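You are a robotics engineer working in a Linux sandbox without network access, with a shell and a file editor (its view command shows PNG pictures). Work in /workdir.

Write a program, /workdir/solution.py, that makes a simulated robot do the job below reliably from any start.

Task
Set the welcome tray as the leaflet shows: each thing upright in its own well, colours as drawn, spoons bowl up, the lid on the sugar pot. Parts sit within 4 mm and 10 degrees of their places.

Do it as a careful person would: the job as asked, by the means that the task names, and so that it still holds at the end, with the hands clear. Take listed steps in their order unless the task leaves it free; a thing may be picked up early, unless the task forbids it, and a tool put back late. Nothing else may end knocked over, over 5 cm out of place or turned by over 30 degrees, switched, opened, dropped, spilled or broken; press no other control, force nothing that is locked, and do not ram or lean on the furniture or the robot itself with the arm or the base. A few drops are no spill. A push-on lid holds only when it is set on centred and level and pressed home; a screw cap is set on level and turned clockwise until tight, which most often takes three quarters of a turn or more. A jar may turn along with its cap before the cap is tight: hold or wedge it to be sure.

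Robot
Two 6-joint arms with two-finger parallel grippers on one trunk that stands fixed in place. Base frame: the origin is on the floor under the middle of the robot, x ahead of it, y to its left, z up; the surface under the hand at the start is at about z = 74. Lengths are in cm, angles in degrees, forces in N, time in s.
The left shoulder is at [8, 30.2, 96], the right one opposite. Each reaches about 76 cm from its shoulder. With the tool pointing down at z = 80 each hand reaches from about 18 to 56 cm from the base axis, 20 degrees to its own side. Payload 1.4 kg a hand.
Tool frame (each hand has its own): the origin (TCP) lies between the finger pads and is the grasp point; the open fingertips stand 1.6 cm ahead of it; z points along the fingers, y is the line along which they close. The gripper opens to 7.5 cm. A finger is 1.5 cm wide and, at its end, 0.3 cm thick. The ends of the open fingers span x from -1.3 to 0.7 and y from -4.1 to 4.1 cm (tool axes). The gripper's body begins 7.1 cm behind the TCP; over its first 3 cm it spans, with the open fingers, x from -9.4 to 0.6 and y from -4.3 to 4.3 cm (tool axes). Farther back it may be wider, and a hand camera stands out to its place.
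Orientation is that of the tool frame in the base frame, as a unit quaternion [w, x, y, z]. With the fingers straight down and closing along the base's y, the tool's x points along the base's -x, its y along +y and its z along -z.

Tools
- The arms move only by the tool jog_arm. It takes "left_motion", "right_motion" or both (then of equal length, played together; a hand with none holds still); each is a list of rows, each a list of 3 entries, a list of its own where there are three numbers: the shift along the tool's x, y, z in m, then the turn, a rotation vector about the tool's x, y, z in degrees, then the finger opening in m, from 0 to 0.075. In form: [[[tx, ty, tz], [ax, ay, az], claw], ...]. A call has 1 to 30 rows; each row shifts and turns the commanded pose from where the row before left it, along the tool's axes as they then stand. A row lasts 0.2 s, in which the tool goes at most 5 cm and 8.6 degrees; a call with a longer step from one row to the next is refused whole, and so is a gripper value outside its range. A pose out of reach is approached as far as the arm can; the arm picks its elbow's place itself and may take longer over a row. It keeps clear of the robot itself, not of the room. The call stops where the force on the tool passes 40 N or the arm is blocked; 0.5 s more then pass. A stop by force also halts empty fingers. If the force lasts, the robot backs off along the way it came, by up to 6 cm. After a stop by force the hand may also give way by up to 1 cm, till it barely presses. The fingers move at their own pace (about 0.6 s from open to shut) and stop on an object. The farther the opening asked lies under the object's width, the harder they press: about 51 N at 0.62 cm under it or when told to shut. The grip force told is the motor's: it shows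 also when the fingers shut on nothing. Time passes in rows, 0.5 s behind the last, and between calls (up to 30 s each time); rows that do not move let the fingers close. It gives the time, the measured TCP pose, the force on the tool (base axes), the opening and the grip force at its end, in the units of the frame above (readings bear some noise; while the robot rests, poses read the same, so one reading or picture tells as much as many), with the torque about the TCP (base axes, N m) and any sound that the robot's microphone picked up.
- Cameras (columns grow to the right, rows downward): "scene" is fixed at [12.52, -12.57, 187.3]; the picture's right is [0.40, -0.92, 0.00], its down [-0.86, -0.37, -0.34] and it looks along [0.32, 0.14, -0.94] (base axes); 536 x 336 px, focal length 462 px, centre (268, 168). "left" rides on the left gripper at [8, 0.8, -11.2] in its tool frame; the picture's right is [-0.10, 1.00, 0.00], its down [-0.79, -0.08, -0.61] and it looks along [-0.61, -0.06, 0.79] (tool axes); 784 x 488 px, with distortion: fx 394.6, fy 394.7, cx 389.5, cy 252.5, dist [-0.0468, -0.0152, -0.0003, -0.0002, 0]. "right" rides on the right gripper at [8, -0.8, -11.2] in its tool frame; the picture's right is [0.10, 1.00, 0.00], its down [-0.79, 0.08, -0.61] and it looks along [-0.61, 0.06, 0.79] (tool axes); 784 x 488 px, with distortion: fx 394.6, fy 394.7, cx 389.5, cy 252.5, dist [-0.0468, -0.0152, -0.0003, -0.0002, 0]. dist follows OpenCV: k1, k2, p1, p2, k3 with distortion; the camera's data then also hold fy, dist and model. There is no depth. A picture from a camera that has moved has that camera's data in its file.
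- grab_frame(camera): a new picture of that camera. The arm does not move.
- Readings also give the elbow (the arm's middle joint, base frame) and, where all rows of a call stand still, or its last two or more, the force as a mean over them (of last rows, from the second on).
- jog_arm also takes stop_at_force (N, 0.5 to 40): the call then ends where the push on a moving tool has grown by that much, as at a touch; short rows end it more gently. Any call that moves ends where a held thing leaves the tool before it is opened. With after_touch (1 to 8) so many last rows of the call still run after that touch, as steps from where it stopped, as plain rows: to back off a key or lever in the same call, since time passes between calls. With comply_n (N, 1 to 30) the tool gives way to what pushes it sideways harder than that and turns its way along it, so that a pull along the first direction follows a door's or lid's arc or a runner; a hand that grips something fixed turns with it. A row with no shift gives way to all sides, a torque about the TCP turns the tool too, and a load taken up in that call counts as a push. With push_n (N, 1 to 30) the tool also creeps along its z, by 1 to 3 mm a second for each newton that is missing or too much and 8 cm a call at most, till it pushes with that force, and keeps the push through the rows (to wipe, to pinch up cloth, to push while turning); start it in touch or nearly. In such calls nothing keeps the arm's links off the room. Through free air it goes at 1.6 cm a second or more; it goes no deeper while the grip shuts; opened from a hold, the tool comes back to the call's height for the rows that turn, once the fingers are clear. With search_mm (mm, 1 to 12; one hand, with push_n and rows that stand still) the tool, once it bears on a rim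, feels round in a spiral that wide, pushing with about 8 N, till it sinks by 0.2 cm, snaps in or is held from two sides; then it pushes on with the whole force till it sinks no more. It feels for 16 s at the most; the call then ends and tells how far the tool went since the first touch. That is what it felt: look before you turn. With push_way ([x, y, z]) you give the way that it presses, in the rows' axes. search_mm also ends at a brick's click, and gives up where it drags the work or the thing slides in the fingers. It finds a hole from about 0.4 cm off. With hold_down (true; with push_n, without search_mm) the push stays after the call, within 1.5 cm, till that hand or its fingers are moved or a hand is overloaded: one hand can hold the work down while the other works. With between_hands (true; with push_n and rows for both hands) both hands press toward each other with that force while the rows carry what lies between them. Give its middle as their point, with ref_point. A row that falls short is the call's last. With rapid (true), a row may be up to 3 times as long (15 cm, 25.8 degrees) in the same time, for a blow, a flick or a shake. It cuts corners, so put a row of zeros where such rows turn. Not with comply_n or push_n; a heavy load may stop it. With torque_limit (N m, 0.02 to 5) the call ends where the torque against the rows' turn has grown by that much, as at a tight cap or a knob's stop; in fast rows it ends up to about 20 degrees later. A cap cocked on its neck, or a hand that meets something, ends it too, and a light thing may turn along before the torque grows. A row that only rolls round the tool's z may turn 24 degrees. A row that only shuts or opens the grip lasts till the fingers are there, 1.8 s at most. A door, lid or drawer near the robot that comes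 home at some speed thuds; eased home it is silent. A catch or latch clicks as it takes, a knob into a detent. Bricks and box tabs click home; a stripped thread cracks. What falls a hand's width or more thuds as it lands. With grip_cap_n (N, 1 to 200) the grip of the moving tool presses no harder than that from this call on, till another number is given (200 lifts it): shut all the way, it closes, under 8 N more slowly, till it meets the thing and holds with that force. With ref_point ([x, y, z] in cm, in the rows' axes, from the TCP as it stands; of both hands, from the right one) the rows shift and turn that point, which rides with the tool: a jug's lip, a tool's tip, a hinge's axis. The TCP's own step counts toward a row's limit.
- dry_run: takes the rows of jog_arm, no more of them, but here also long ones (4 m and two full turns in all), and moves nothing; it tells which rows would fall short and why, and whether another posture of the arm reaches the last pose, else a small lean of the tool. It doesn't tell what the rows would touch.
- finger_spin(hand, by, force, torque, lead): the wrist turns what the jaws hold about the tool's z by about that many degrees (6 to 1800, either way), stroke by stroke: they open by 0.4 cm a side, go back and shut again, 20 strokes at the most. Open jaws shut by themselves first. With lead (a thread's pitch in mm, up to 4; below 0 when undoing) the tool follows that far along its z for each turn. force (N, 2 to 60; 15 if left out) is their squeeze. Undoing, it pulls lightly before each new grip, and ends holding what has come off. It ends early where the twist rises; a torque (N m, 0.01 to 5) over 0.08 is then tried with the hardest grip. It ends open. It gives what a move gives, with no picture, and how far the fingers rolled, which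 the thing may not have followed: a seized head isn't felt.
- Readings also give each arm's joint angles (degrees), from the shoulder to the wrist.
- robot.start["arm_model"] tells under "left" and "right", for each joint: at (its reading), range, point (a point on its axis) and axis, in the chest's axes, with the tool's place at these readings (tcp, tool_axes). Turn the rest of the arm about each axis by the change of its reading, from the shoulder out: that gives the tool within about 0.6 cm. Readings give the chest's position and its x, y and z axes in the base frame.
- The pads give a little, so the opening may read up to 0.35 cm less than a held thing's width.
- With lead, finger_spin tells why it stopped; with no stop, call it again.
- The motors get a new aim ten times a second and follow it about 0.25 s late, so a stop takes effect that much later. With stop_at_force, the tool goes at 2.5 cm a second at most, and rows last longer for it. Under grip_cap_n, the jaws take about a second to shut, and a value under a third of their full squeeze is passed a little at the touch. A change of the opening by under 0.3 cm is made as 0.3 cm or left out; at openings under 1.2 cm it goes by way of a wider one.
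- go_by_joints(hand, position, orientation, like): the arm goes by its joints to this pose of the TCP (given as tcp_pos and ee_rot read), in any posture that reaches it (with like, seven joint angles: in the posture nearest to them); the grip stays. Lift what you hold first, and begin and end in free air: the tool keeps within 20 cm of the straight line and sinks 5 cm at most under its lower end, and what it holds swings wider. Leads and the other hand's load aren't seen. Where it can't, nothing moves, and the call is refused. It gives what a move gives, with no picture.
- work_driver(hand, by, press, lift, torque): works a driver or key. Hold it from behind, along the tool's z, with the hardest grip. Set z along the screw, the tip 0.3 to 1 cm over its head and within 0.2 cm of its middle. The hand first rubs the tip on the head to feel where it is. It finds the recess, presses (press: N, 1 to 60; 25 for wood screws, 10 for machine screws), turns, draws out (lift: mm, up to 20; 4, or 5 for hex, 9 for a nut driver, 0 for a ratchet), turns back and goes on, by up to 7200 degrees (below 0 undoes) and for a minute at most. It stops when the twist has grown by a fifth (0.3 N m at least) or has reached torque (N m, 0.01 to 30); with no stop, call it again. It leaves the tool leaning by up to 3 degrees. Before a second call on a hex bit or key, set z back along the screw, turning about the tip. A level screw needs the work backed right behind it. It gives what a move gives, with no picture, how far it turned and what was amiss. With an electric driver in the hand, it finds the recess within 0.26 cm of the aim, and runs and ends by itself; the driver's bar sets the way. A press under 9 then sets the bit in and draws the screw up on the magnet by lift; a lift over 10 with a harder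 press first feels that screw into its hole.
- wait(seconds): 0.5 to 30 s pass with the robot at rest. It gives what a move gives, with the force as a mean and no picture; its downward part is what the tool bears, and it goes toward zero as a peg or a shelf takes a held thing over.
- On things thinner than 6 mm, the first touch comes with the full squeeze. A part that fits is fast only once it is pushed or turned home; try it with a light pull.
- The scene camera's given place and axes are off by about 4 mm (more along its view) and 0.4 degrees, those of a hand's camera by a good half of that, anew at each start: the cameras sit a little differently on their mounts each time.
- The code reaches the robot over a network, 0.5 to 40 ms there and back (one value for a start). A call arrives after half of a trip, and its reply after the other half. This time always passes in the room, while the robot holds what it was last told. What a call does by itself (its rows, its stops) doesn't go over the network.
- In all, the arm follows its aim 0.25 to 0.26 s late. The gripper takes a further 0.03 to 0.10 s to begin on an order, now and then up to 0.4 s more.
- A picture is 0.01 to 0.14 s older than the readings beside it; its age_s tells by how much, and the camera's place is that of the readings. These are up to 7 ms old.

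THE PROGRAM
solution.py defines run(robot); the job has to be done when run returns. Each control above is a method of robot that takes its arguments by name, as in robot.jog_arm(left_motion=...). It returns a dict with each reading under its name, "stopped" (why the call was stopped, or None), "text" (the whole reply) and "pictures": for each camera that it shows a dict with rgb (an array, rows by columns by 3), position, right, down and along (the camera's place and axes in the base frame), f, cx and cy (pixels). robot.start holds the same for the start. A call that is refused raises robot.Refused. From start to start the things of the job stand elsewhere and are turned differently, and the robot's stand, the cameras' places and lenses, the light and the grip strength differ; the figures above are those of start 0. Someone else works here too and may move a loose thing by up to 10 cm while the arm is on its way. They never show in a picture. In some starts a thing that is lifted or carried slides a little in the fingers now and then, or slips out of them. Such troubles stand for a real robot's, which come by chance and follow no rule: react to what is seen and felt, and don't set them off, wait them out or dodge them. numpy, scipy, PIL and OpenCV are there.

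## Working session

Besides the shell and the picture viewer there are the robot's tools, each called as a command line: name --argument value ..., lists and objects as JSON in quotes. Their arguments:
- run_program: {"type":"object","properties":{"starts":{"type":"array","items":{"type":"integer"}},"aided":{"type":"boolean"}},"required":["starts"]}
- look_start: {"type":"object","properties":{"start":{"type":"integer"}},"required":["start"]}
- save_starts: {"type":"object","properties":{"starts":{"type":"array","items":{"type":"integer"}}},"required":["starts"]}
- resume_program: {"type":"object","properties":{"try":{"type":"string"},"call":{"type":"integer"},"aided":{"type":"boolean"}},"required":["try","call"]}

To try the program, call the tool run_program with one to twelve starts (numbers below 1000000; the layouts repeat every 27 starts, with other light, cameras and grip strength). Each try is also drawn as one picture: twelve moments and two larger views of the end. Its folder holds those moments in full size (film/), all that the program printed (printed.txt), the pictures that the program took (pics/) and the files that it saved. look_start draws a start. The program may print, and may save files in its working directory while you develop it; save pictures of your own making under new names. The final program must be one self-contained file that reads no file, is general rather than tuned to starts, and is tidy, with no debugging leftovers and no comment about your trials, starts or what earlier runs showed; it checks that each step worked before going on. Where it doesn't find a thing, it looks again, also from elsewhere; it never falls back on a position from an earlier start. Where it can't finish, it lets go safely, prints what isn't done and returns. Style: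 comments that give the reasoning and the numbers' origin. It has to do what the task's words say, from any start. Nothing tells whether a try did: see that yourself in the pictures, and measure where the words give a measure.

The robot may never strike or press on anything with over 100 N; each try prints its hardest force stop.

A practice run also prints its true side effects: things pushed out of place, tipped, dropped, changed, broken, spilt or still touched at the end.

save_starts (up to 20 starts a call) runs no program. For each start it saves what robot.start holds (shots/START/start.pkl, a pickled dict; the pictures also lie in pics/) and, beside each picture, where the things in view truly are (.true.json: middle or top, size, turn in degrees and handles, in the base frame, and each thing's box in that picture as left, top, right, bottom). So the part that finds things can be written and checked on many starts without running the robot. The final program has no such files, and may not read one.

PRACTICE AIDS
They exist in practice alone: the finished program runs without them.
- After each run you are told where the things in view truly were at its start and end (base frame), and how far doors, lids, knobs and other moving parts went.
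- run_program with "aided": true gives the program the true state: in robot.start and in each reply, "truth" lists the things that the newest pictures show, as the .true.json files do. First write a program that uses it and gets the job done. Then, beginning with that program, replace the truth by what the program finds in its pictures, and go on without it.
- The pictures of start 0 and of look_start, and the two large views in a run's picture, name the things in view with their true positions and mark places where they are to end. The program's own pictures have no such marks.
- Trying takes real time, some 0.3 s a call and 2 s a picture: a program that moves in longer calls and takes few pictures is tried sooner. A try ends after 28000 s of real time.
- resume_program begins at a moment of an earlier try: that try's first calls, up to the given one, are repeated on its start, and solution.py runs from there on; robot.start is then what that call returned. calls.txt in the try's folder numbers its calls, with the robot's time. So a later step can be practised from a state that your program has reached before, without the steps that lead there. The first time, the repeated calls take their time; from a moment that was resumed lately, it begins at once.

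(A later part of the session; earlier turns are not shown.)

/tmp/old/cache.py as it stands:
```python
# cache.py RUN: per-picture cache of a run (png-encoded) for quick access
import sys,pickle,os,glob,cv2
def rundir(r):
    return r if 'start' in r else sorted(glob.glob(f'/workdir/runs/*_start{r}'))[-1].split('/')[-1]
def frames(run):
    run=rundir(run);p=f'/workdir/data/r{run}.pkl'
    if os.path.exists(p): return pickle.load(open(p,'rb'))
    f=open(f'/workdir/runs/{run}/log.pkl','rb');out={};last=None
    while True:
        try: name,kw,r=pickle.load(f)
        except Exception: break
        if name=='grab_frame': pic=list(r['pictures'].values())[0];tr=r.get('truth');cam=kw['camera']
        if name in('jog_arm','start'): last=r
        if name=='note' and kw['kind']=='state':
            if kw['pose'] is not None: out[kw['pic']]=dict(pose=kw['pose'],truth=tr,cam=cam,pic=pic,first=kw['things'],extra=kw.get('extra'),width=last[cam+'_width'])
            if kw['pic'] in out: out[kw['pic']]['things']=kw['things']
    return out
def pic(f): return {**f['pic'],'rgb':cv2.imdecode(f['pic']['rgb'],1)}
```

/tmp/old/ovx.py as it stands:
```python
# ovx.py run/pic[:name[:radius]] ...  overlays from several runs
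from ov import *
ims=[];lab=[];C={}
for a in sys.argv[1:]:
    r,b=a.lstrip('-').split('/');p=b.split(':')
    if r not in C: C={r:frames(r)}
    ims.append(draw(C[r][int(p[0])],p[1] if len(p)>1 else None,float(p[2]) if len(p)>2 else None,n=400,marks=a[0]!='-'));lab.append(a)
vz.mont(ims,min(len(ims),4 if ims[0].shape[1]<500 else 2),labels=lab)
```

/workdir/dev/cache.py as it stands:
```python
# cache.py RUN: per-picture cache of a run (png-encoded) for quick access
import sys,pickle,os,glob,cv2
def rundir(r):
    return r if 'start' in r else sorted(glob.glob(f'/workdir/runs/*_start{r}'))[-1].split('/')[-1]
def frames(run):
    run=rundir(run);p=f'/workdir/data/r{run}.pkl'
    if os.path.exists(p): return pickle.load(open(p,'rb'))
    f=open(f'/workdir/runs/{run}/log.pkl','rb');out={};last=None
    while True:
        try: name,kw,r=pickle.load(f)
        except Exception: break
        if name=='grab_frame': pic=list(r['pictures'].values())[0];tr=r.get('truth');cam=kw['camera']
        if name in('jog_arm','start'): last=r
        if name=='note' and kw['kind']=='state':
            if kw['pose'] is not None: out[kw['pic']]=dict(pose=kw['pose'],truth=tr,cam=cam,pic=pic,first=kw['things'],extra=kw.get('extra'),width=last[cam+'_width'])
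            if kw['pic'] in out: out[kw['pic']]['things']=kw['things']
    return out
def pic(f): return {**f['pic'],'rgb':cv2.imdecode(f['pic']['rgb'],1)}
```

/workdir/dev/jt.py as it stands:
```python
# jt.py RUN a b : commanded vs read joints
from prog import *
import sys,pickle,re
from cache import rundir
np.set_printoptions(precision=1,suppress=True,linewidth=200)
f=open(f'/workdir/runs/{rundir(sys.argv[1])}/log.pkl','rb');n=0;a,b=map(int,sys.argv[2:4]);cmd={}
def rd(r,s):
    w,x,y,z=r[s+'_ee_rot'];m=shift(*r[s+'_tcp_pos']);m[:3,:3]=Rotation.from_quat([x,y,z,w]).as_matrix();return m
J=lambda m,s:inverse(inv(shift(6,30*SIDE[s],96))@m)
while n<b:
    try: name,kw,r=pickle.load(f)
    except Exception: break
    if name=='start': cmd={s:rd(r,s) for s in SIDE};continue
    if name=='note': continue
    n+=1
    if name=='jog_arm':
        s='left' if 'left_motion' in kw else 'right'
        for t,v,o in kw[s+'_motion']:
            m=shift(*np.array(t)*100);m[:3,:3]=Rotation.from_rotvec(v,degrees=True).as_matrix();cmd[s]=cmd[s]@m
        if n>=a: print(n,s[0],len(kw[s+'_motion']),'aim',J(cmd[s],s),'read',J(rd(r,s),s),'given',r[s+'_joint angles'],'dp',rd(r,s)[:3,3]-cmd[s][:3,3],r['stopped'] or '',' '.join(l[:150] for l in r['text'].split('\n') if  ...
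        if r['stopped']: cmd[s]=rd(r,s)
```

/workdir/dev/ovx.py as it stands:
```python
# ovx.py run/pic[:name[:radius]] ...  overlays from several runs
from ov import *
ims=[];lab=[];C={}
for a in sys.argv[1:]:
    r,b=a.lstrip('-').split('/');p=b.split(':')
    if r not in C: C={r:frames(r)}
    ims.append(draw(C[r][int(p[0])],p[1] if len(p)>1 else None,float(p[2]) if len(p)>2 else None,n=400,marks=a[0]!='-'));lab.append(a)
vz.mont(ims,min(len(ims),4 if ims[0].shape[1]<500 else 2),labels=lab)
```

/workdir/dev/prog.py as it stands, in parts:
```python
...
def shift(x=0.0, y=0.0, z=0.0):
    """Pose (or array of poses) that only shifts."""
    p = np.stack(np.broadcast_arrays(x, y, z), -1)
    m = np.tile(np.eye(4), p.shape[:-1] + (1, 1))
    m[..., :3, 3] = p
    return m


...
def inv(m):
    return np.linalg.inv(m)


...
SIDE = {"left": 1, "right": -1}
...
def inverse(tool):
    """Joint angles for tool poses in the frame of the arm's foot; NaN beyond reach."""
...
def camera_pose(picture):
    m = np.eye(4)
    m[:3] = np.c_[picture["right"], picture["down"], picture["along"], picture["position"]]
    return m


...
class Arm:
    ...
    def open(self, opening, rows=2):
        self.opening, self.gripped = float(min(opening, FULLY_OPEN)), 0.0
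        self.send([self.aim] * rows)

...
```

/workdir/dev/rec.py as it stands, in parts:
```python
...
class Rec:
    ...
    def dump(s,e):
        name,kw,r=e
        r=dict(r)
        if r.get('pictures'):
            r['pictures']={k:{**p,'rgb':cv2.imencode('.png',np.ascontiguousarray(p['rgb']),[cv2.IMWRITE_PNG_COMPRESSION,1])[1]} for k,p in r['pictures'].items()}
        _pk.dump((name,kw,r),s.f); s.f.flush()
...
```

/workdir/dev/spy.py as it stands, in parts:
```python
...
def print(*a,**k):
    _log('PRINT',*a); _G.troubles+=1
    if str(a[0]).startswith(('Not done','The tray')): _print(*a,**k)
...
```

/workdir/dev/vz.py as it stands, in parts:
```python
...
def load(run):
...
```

```bash
cd /workdir/dev; python jt.py 14 106 146 | cut -c1-90,140-175; python ovx.py 14/30:card 14/31:card 14/32:card 14/34:card -14/30:card -14/31:card -14/32:card -14/34:card
```

```text
106 r 15 aim [ 24.7  55.8 -49.5  66.2  -7.7 111.3] read [ 24.6  56.9 -50.8  67.3  -7.6 111.1] dp [-0.1 -0.  -0.5]  
107 r 7 aim [ 25.1  53.  -44.7  66.9  -6.1 112.3] read [ 25.   53.6 -44.8  66.9  -6.4 112.0] dp [ 0.  -0.2 -0.5]  
109 r 6 aim [ 25.2  55.2 -45.7  66.   -5.8 112.4] read [ 25.1  54.6 -45.2  66.   -6.3 112.1] dp [-0.  -0.3  0.2]  
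111 r 5 aim [ 25.5  54.3 -43.7  65.1  -7.7 112.8] read [ 25.3  54.6 -43.4  65.1  -7.2 112.4] dp [-0.1 -0.2 -0.5]  
112 r 4 aim [ 25.7  53.9 -41.8  63.4  -8.2 113.1] read [ 25.6  54.3 -42.7  64.3  -7.7 112.7] dp [-0.1 -0.  -0. ]  
113 r 13 aim [ 25.7  53.9 -41.8  63.4  -8.2 113.1] read [ 25.6  54.3 -43.   63.9  -7.7 112.0] dp [0.1 0.2 0.3]  
114 r 4 aim [ 25.7  53.9 -41.8  63.4  -8.2 113.1] read [ 25.6  54.3 -43.   64.   -7.6 113.0] dp [0.1 0.2 0.2]  
115 r 6 aim [ 25.4  54.8 -42.8  62.5  -8.7 112.6] read [ 25.5  54.6 -43.2  63.1  -8.2 112.8] dp [-0.2  0.3  0.4]  
116 r 6 aim [ 25.2  55.2 -43.3  61.5  -9.2 112.3] read [ 25.4  55.3 -43.7  62.1  -9.  112.7] dp [-0.2  0.3  0. ]  
117 r 5 aim [ 25.   55.6 -43.8  60.4  -9.7 112.1] read [ 25.3  55.4 -43.4  60.5  -9.4 112.5] dp [-0.3  0.3 -0. ]  
118 r 5 aim [ 25.   55.4 -42.5  59.5  -9.7 112.1] read [ 25.2  55.6 -42.8  60.1  -9.5 112.4] dp [-0.2  0.2 -0.1]  
119 r 5 aim [ 24.9  55.2 -41.4  58.4  -9.3 112.1] read [ 25.1  55.5 -41.5  58.8  -9.5 112.3] dp [-0.2  0.1 -0.3]  
121 r 9 aim [ 24.9  56.2 -49.5  65.9  -9.3 112. ] read [ 25.1  56.2 -49.8  66.1  -9.5 112.2] dp [-0.   0.2  0.2]  
122 r 4 aim [ 24.9  56.2 -49.5  65.9  -9.3 112. ] read [ 25.1  56.1 -48.5  65.4  -9.5 112.2] dp [-0.2  0.1 -0.4]  
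123 r 7 aim [ 25.   54.1 -47.5  68.8  -7.6 112.6] read [ 25.2  54.3 -47.1  68.5  -8.1 112.5] dp [-0.  -0.  -0.4]  
125 r 6 aim [ 25.5  52.8 -41.8  63.5  -8.7 113. ] read [ 25.5  53.4 -42.4  64.2  -8.7 113.0] dp [-0.1 -0.1 -0.4]  
127 r 4 aim [ 25.7  52.4 -40.4  62.3  -8.8 112.8] read [ 25.5  52.2 -39.3  61.8  -8.7 112.7] dp [-0.1 -0.2 -0.4]  
128 r 6 aim [ 25.9  53.6 -39.7  61.5  -8.8 113.2] read [ 25.8  52.8 -40.1  62.2  -8.8 113.0] dp [ 0.  -0.1  0.9]  
129 r 13 aim [ 25.9  53.6 -39.7  61.5  -8.8 113.2] read [ 25.9  53.1 -40.6  62.2  -8.8 113.2] dp [0.1 0.1 0.9]  
130 r 4 aim [ 25.9  53.6 -39.7  61.5  -8.8 113.2] read [ 25.9  53.  -40.5  62.1  -8.9 113.2] dp [0.2 0.  0.9]  
131 r 7 aim [ 25.6  53.3 -40.5  60.6  -9.4 112.7] read [ 25.7  53.4 -40.9  61.2  -9.2 113.1] dp [-0.1  0.1 -0. ]  
132 r 5 aim [ 25.4  54.3 -41.   59.6  -9.8 112.5] read [ 25.6  54.5 -42.2  60.6  -9.7 112.6] dp [-0.1  0.2  0.3]  
133 r 5 aim [ 25.3  54.7 -41.4  58.4 -10.3 112.2] read [ 25.5  54.7 -41.2  58.6 -10.1 112..3] dp [-0.3  0.2 -0.2]  
134 r 4 aim [ 25.2  54.  -40.3  57.5 -10.3 112.2] read [ 25.5  54.4 -40.2  57.8 -10.5 112..4] dp [-0.3  0.2 -0.5]  
135 r 5 aim [ 25.3  54.2 -39.2  56.4 -10.3 112.2] read [ 25.4  54.5 -39.8  57.2 -10.4 112..3] dp [-0.2  0.1 -0.1]  
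137 r 8 aim [ 25.1  55.  -46.7  63.6  -9.9 112.2] read [ 25.3  54.8 -46.7  63.6 -10.1 112..3] dp [-0.   0.1  0.2]  
138 r 4 aim [ 25.1  55.  -46.7  63.6  -9.9 112.2] read [ 25.3  55.  -46.3  63.5 -10.  112..3] dp [-0.1  0.1 -0.2]  
139 r 7 aim [ 25.5  52.3 -43.6  65.9  -8.6 113. ] read [ 25.5  52.5 -43.3  65.9  -9.  112.9] dp [-0.1 -0.1 -0.4]  
141 r 7 aim [ 24.6  55.1 -45.   65.4  -5.9 111.9] read [ 25.   54.6 -45.   65.6  -6.6 112.2] dp [-0.1  0.1  0.4]  
143 r 5 aim [ 24.4  54.3 -43.2  64.8  -5.7 111.8] read [ 24.6  54.4 -43.4  65.1  -6.  112.1] dp [-0.   0.1  0.1]  
144 r 5 aim [ 24.7  54.3 -41.2  62.9  -6.3 111.8] read [ 24.9  54.1 -41.6  63.2  -6.3 112.1] dp [0.  0.2 0.4]  
145 r 13 aim [ 24.7  54.3 -41.2  62.9  -6.3 111.8] read [ 24.8  54.8 -42.5  63.6  -6.2 111.9] dp [0.1 0.2 0.1]  
146 r 4 aim [ 24.7  54.3 -41.2  62.9  -6.3 111.8] read [ 24.8  54.6 -42.   63.2  -6.3 111.8] dp [0.1 0.2 0.1]  
```

View /tmp/a.png

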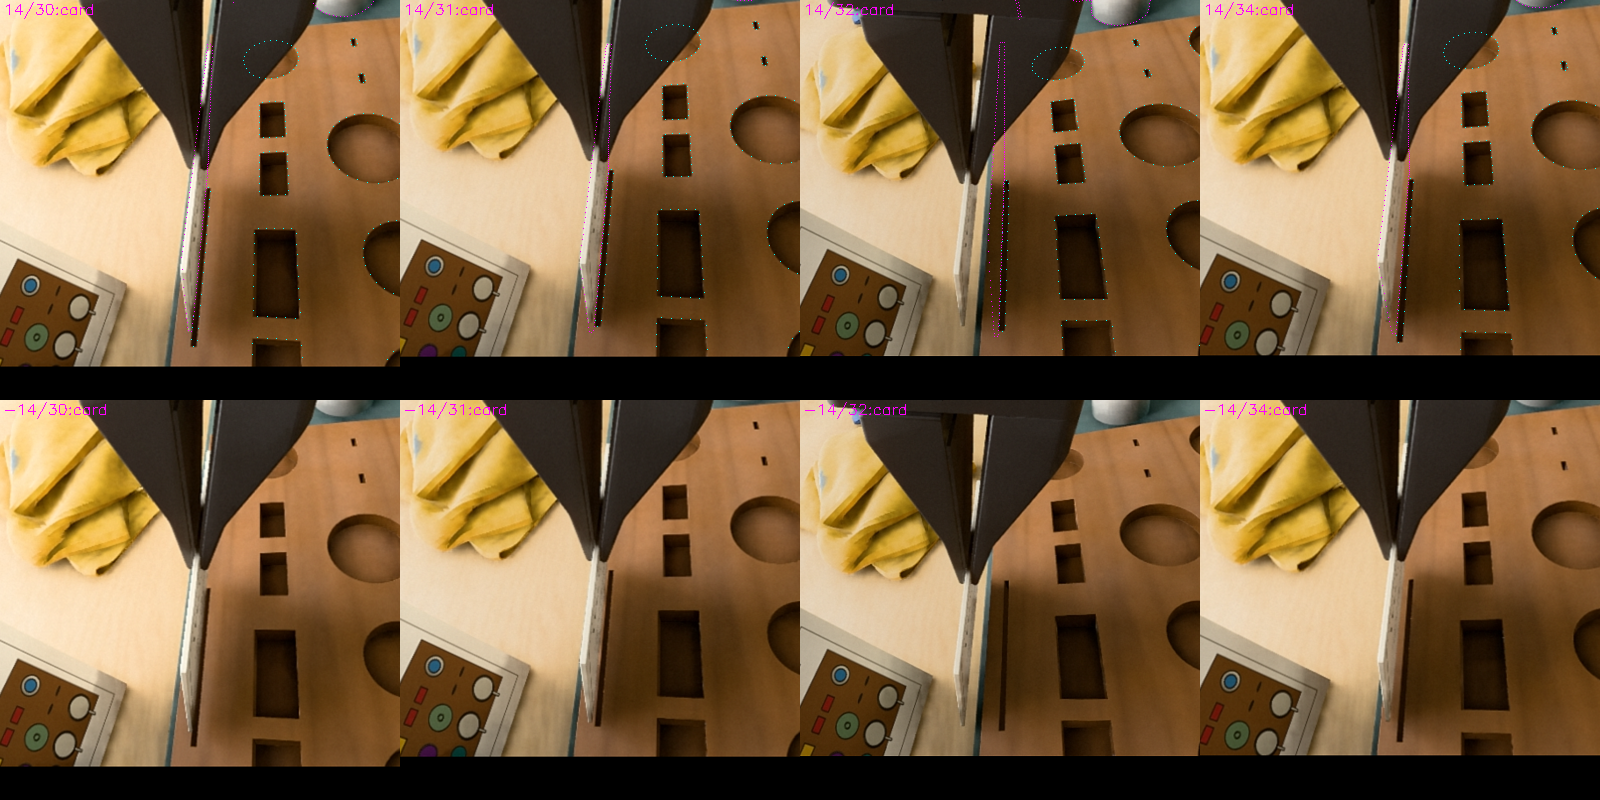

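```bash
cd /workdir/dev; cat > ms.py <<'EOF'
# per-call aim/read table for analysis
from prog import *
import sys,pickle,re
from cache import rundir
np.set_printoptions(precision=2,suppress=True,linewidth=200)
def rd(r,s):
    w,x,y,z=r[s+'_ee_rot'];m=shift(*r[s+'_tcp_pos']);m[:3,:3]=Rotation.from_quat([x,y,z,w]).as_matrix();return m
J=lambda m,s:inverse(inv(shift(6,30*SIDE[s],96))@m)
def table(run,N=2000):
    f=open(f'/workdir/runs/{rundir(run)}/log.pkl','rb');n=0;out=[]
    while n<N:
        try: name,kw,r=pickle.load(f)
        except Exception: break
        if name=='start': cmd={s:rd(r,s) for s in SIDE};mt={s:inv(rd(r,s))@camera_pose(r['pictures'][s]) for s in SIDE};continue
        if name=='note': continue
        n+=1
        if name=='jog_arm':
            s='left' if 'left_motion' in kw else 'right';A=[]
            for t,v,o in kw[s+'_motion']:
                m=shift(*np.array(t)*100);m[:3,:3]=Rotation.from_rotvec(v,degrees=True).as_matrix();cmd[s]=cmd[s]@m;A.append(J(cmd[s],s))
            out.append(dict(n=n,s=s,aims=np.array(A),read=J(rd(r,s),s),stop=r['stopped'],t=r['t'],kind='jog',force=r[s+'_contact_force']))
            if r['stopped']: cmd[s]=rd(r,s)
        if name=='grab_frame' and kw['camera']!='scene':
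            s=kw['camera'];out.append(dict(n=n,s=s,read=J(camera_pose(r['pictures'][s])@inv(mt[s]),s),kind='pic',t=r.get('t')))
    return out
if __name__=='__main__':
  for run in sys.argv[1:]:
    T=table(run,900);pickle.dump(T,open(f'/workdir/data/t_{rundir(run)}.pkl','wb'))
    log=open(f'/workdir/runs/{rundir(run)}/log.txt').read();R=[]
    q={e['n']:e for e in T}
    L=log.split('\n')
    for i,l in enumerate(L):
        m=re.match(r' *(\d+) +glide \[(.*?)\] miss \[(.*?)\] \S+ *$',l)
        if m and int(m[1]) in q:
            b,ms=[np.array(x.split(),float) for x in (m[2],m[3])];R.append(np.r_[q[int(m[1])]['read'][2],ms])
    R=np.array(R);print(run)
    for lo,hi in((-70,-35),(-35,-15),(-15,10),(10,90)):
        k=(R[:,0]>lo)&(R[:,0]<=hi)
        if k.any(): print('  elbow',lo,hi,k.sum(),'median|miss|',np.median(abs(R[k,1:]),0),'p90',np.percentile(abs(R[k,1:]),90,0))
EOF
python ms.py 016_start0 016_start2 016_start5 018_start6 018_start9 018_start14
```

```text
016_start0
  elbow -70 -35 12 median|miss| [0.07 0.04 0.15] p90 [0.13 0.08 0.38]
  elbow -35 -15 12 median|miss| [0.05 0.04 0.18] p90 [0.13 0.1  0.39]
  elbow -15 10 11 median|miss| [0.03 0.03 0.18] p90 [0.1  0.06 0.44]
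  elbow 10 90 29 median|miss| [0.07 0.04 0.06] p90 [0.15 0.11 0.17]
016_start2
  elbow -70 -35 9 median|miss| [0.07 0.03 0.19] p90 [0.2  0.09 0.31]
  elbow -35 -15 10 median|miss| [0.04 0.04 0.13] p90 [0.1  0.12 0.53]
  elbow -15 10 16 median|miss| [0.07 0.02 0.09] p90 [0.11 0.11 0.37]
  elbow 10 90 27 median|miss| [0.06 0.04 0.06] p90 [0.16 0.13 0.22]
016_start5
  elbow -70 -35 1 median|miss| [0.11 0.07 0.16] p90 [0.11 0.07 0.16]
  elbow -35 -15 7 median|miss| [0.03 0.03 0.18] p90 [0.08 0.11 0.72]
  elbow -15 10 21 median|miss| [0.04 0.03 0.08] p90 [0.17 0.08 0.31]
  elbow 10 90 35 median|miss| [0.04 0.04 0.07] p90 [0.13 0.08 0.37]
018_start6
  elbow -70 -35 4 median|miss| [0.07 0.01 0.46] p90 [0.14 0.03 0.58]
  elbow -15 10 1 median|miss| [0.21 0.09 0.47] p90 [0.21 0.09 0.47]
  elbow 10 90 8 median|miss| [0.04 0.07 0.07] p90 [0.16 0.22 0.37]
018_start9
  elbow -70 -35 17 median|miss| [0.09 0.06 0.2 ] p90 [0.14 0.14 0.39]
  elbow -35 -15 3 median|miss| [0.05 0.04 0.09] p90 [0.05 0.04 0.27]
018_start14
  elbow -70 -35 9 median|miss| [0.09 0.04 0.24] p90 [0.22 0.12 0.59]
  elbow -35 -15 1 median|miss| [0.02 0.1  0.6 ] p90 [0.02 0.1  0.6 ]
```

```bash
cd /workdir; ls; wc -l src/*; ls dev; ls runs 2>/dev/null | tail -30
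```

```text
data
dev
mont.py
pics
runs
shots
solution.py
src
start0
   196 src/10_geometry.py
   179 src/20_world.py
    80 src/22_colours.py
    97 src/25_kinds.py
   238 src/30_camera.py
   316 src/40_things.py
   356 src/50_arm.py
   219 src/55_plan.py
   564 src/60_job.py
  2245 total
__pycache__
b2.py
ba.pkl
ba.py
build.py
c1.py
c2.py
c3.py
c4.py
c5.py
c6.py
cache.py
cam0.py
cr.py
cr2.py
crops.py
d1.py
e1.py
e2.py
ed.py
f1.py
f2.py
few.py
jt.py
kin0.py
l1.py
l2.py
l3.py
l4.py
mk.py
mk2.py
ms.py
old_survey.py
ortho.py
ov.py
ovx.py
pl.py
prog.py
r_servo.py
r_survey.py
rec.py
rp.py
s1.py
sm.py
spy.py
sv.py
t1.py
t2.py
t3.py
t4.py
t5.py
tr.py
tx.py
vz.py
xc.py
xk.py
009_start0
010_start0
011_start1
011_start12
011_start13
011_start15
011_start16
011_start17
011_start19
011_start3
011_start4
011_start6
011_start7
011_start9
012_start0
012_start2
012_start5
013_start2
014_start0
015_start0
016_start0
016_start2
016_start5
017_start14
017_start8
017_start9
018_start14
018_start6
018_start8
018_start9
```

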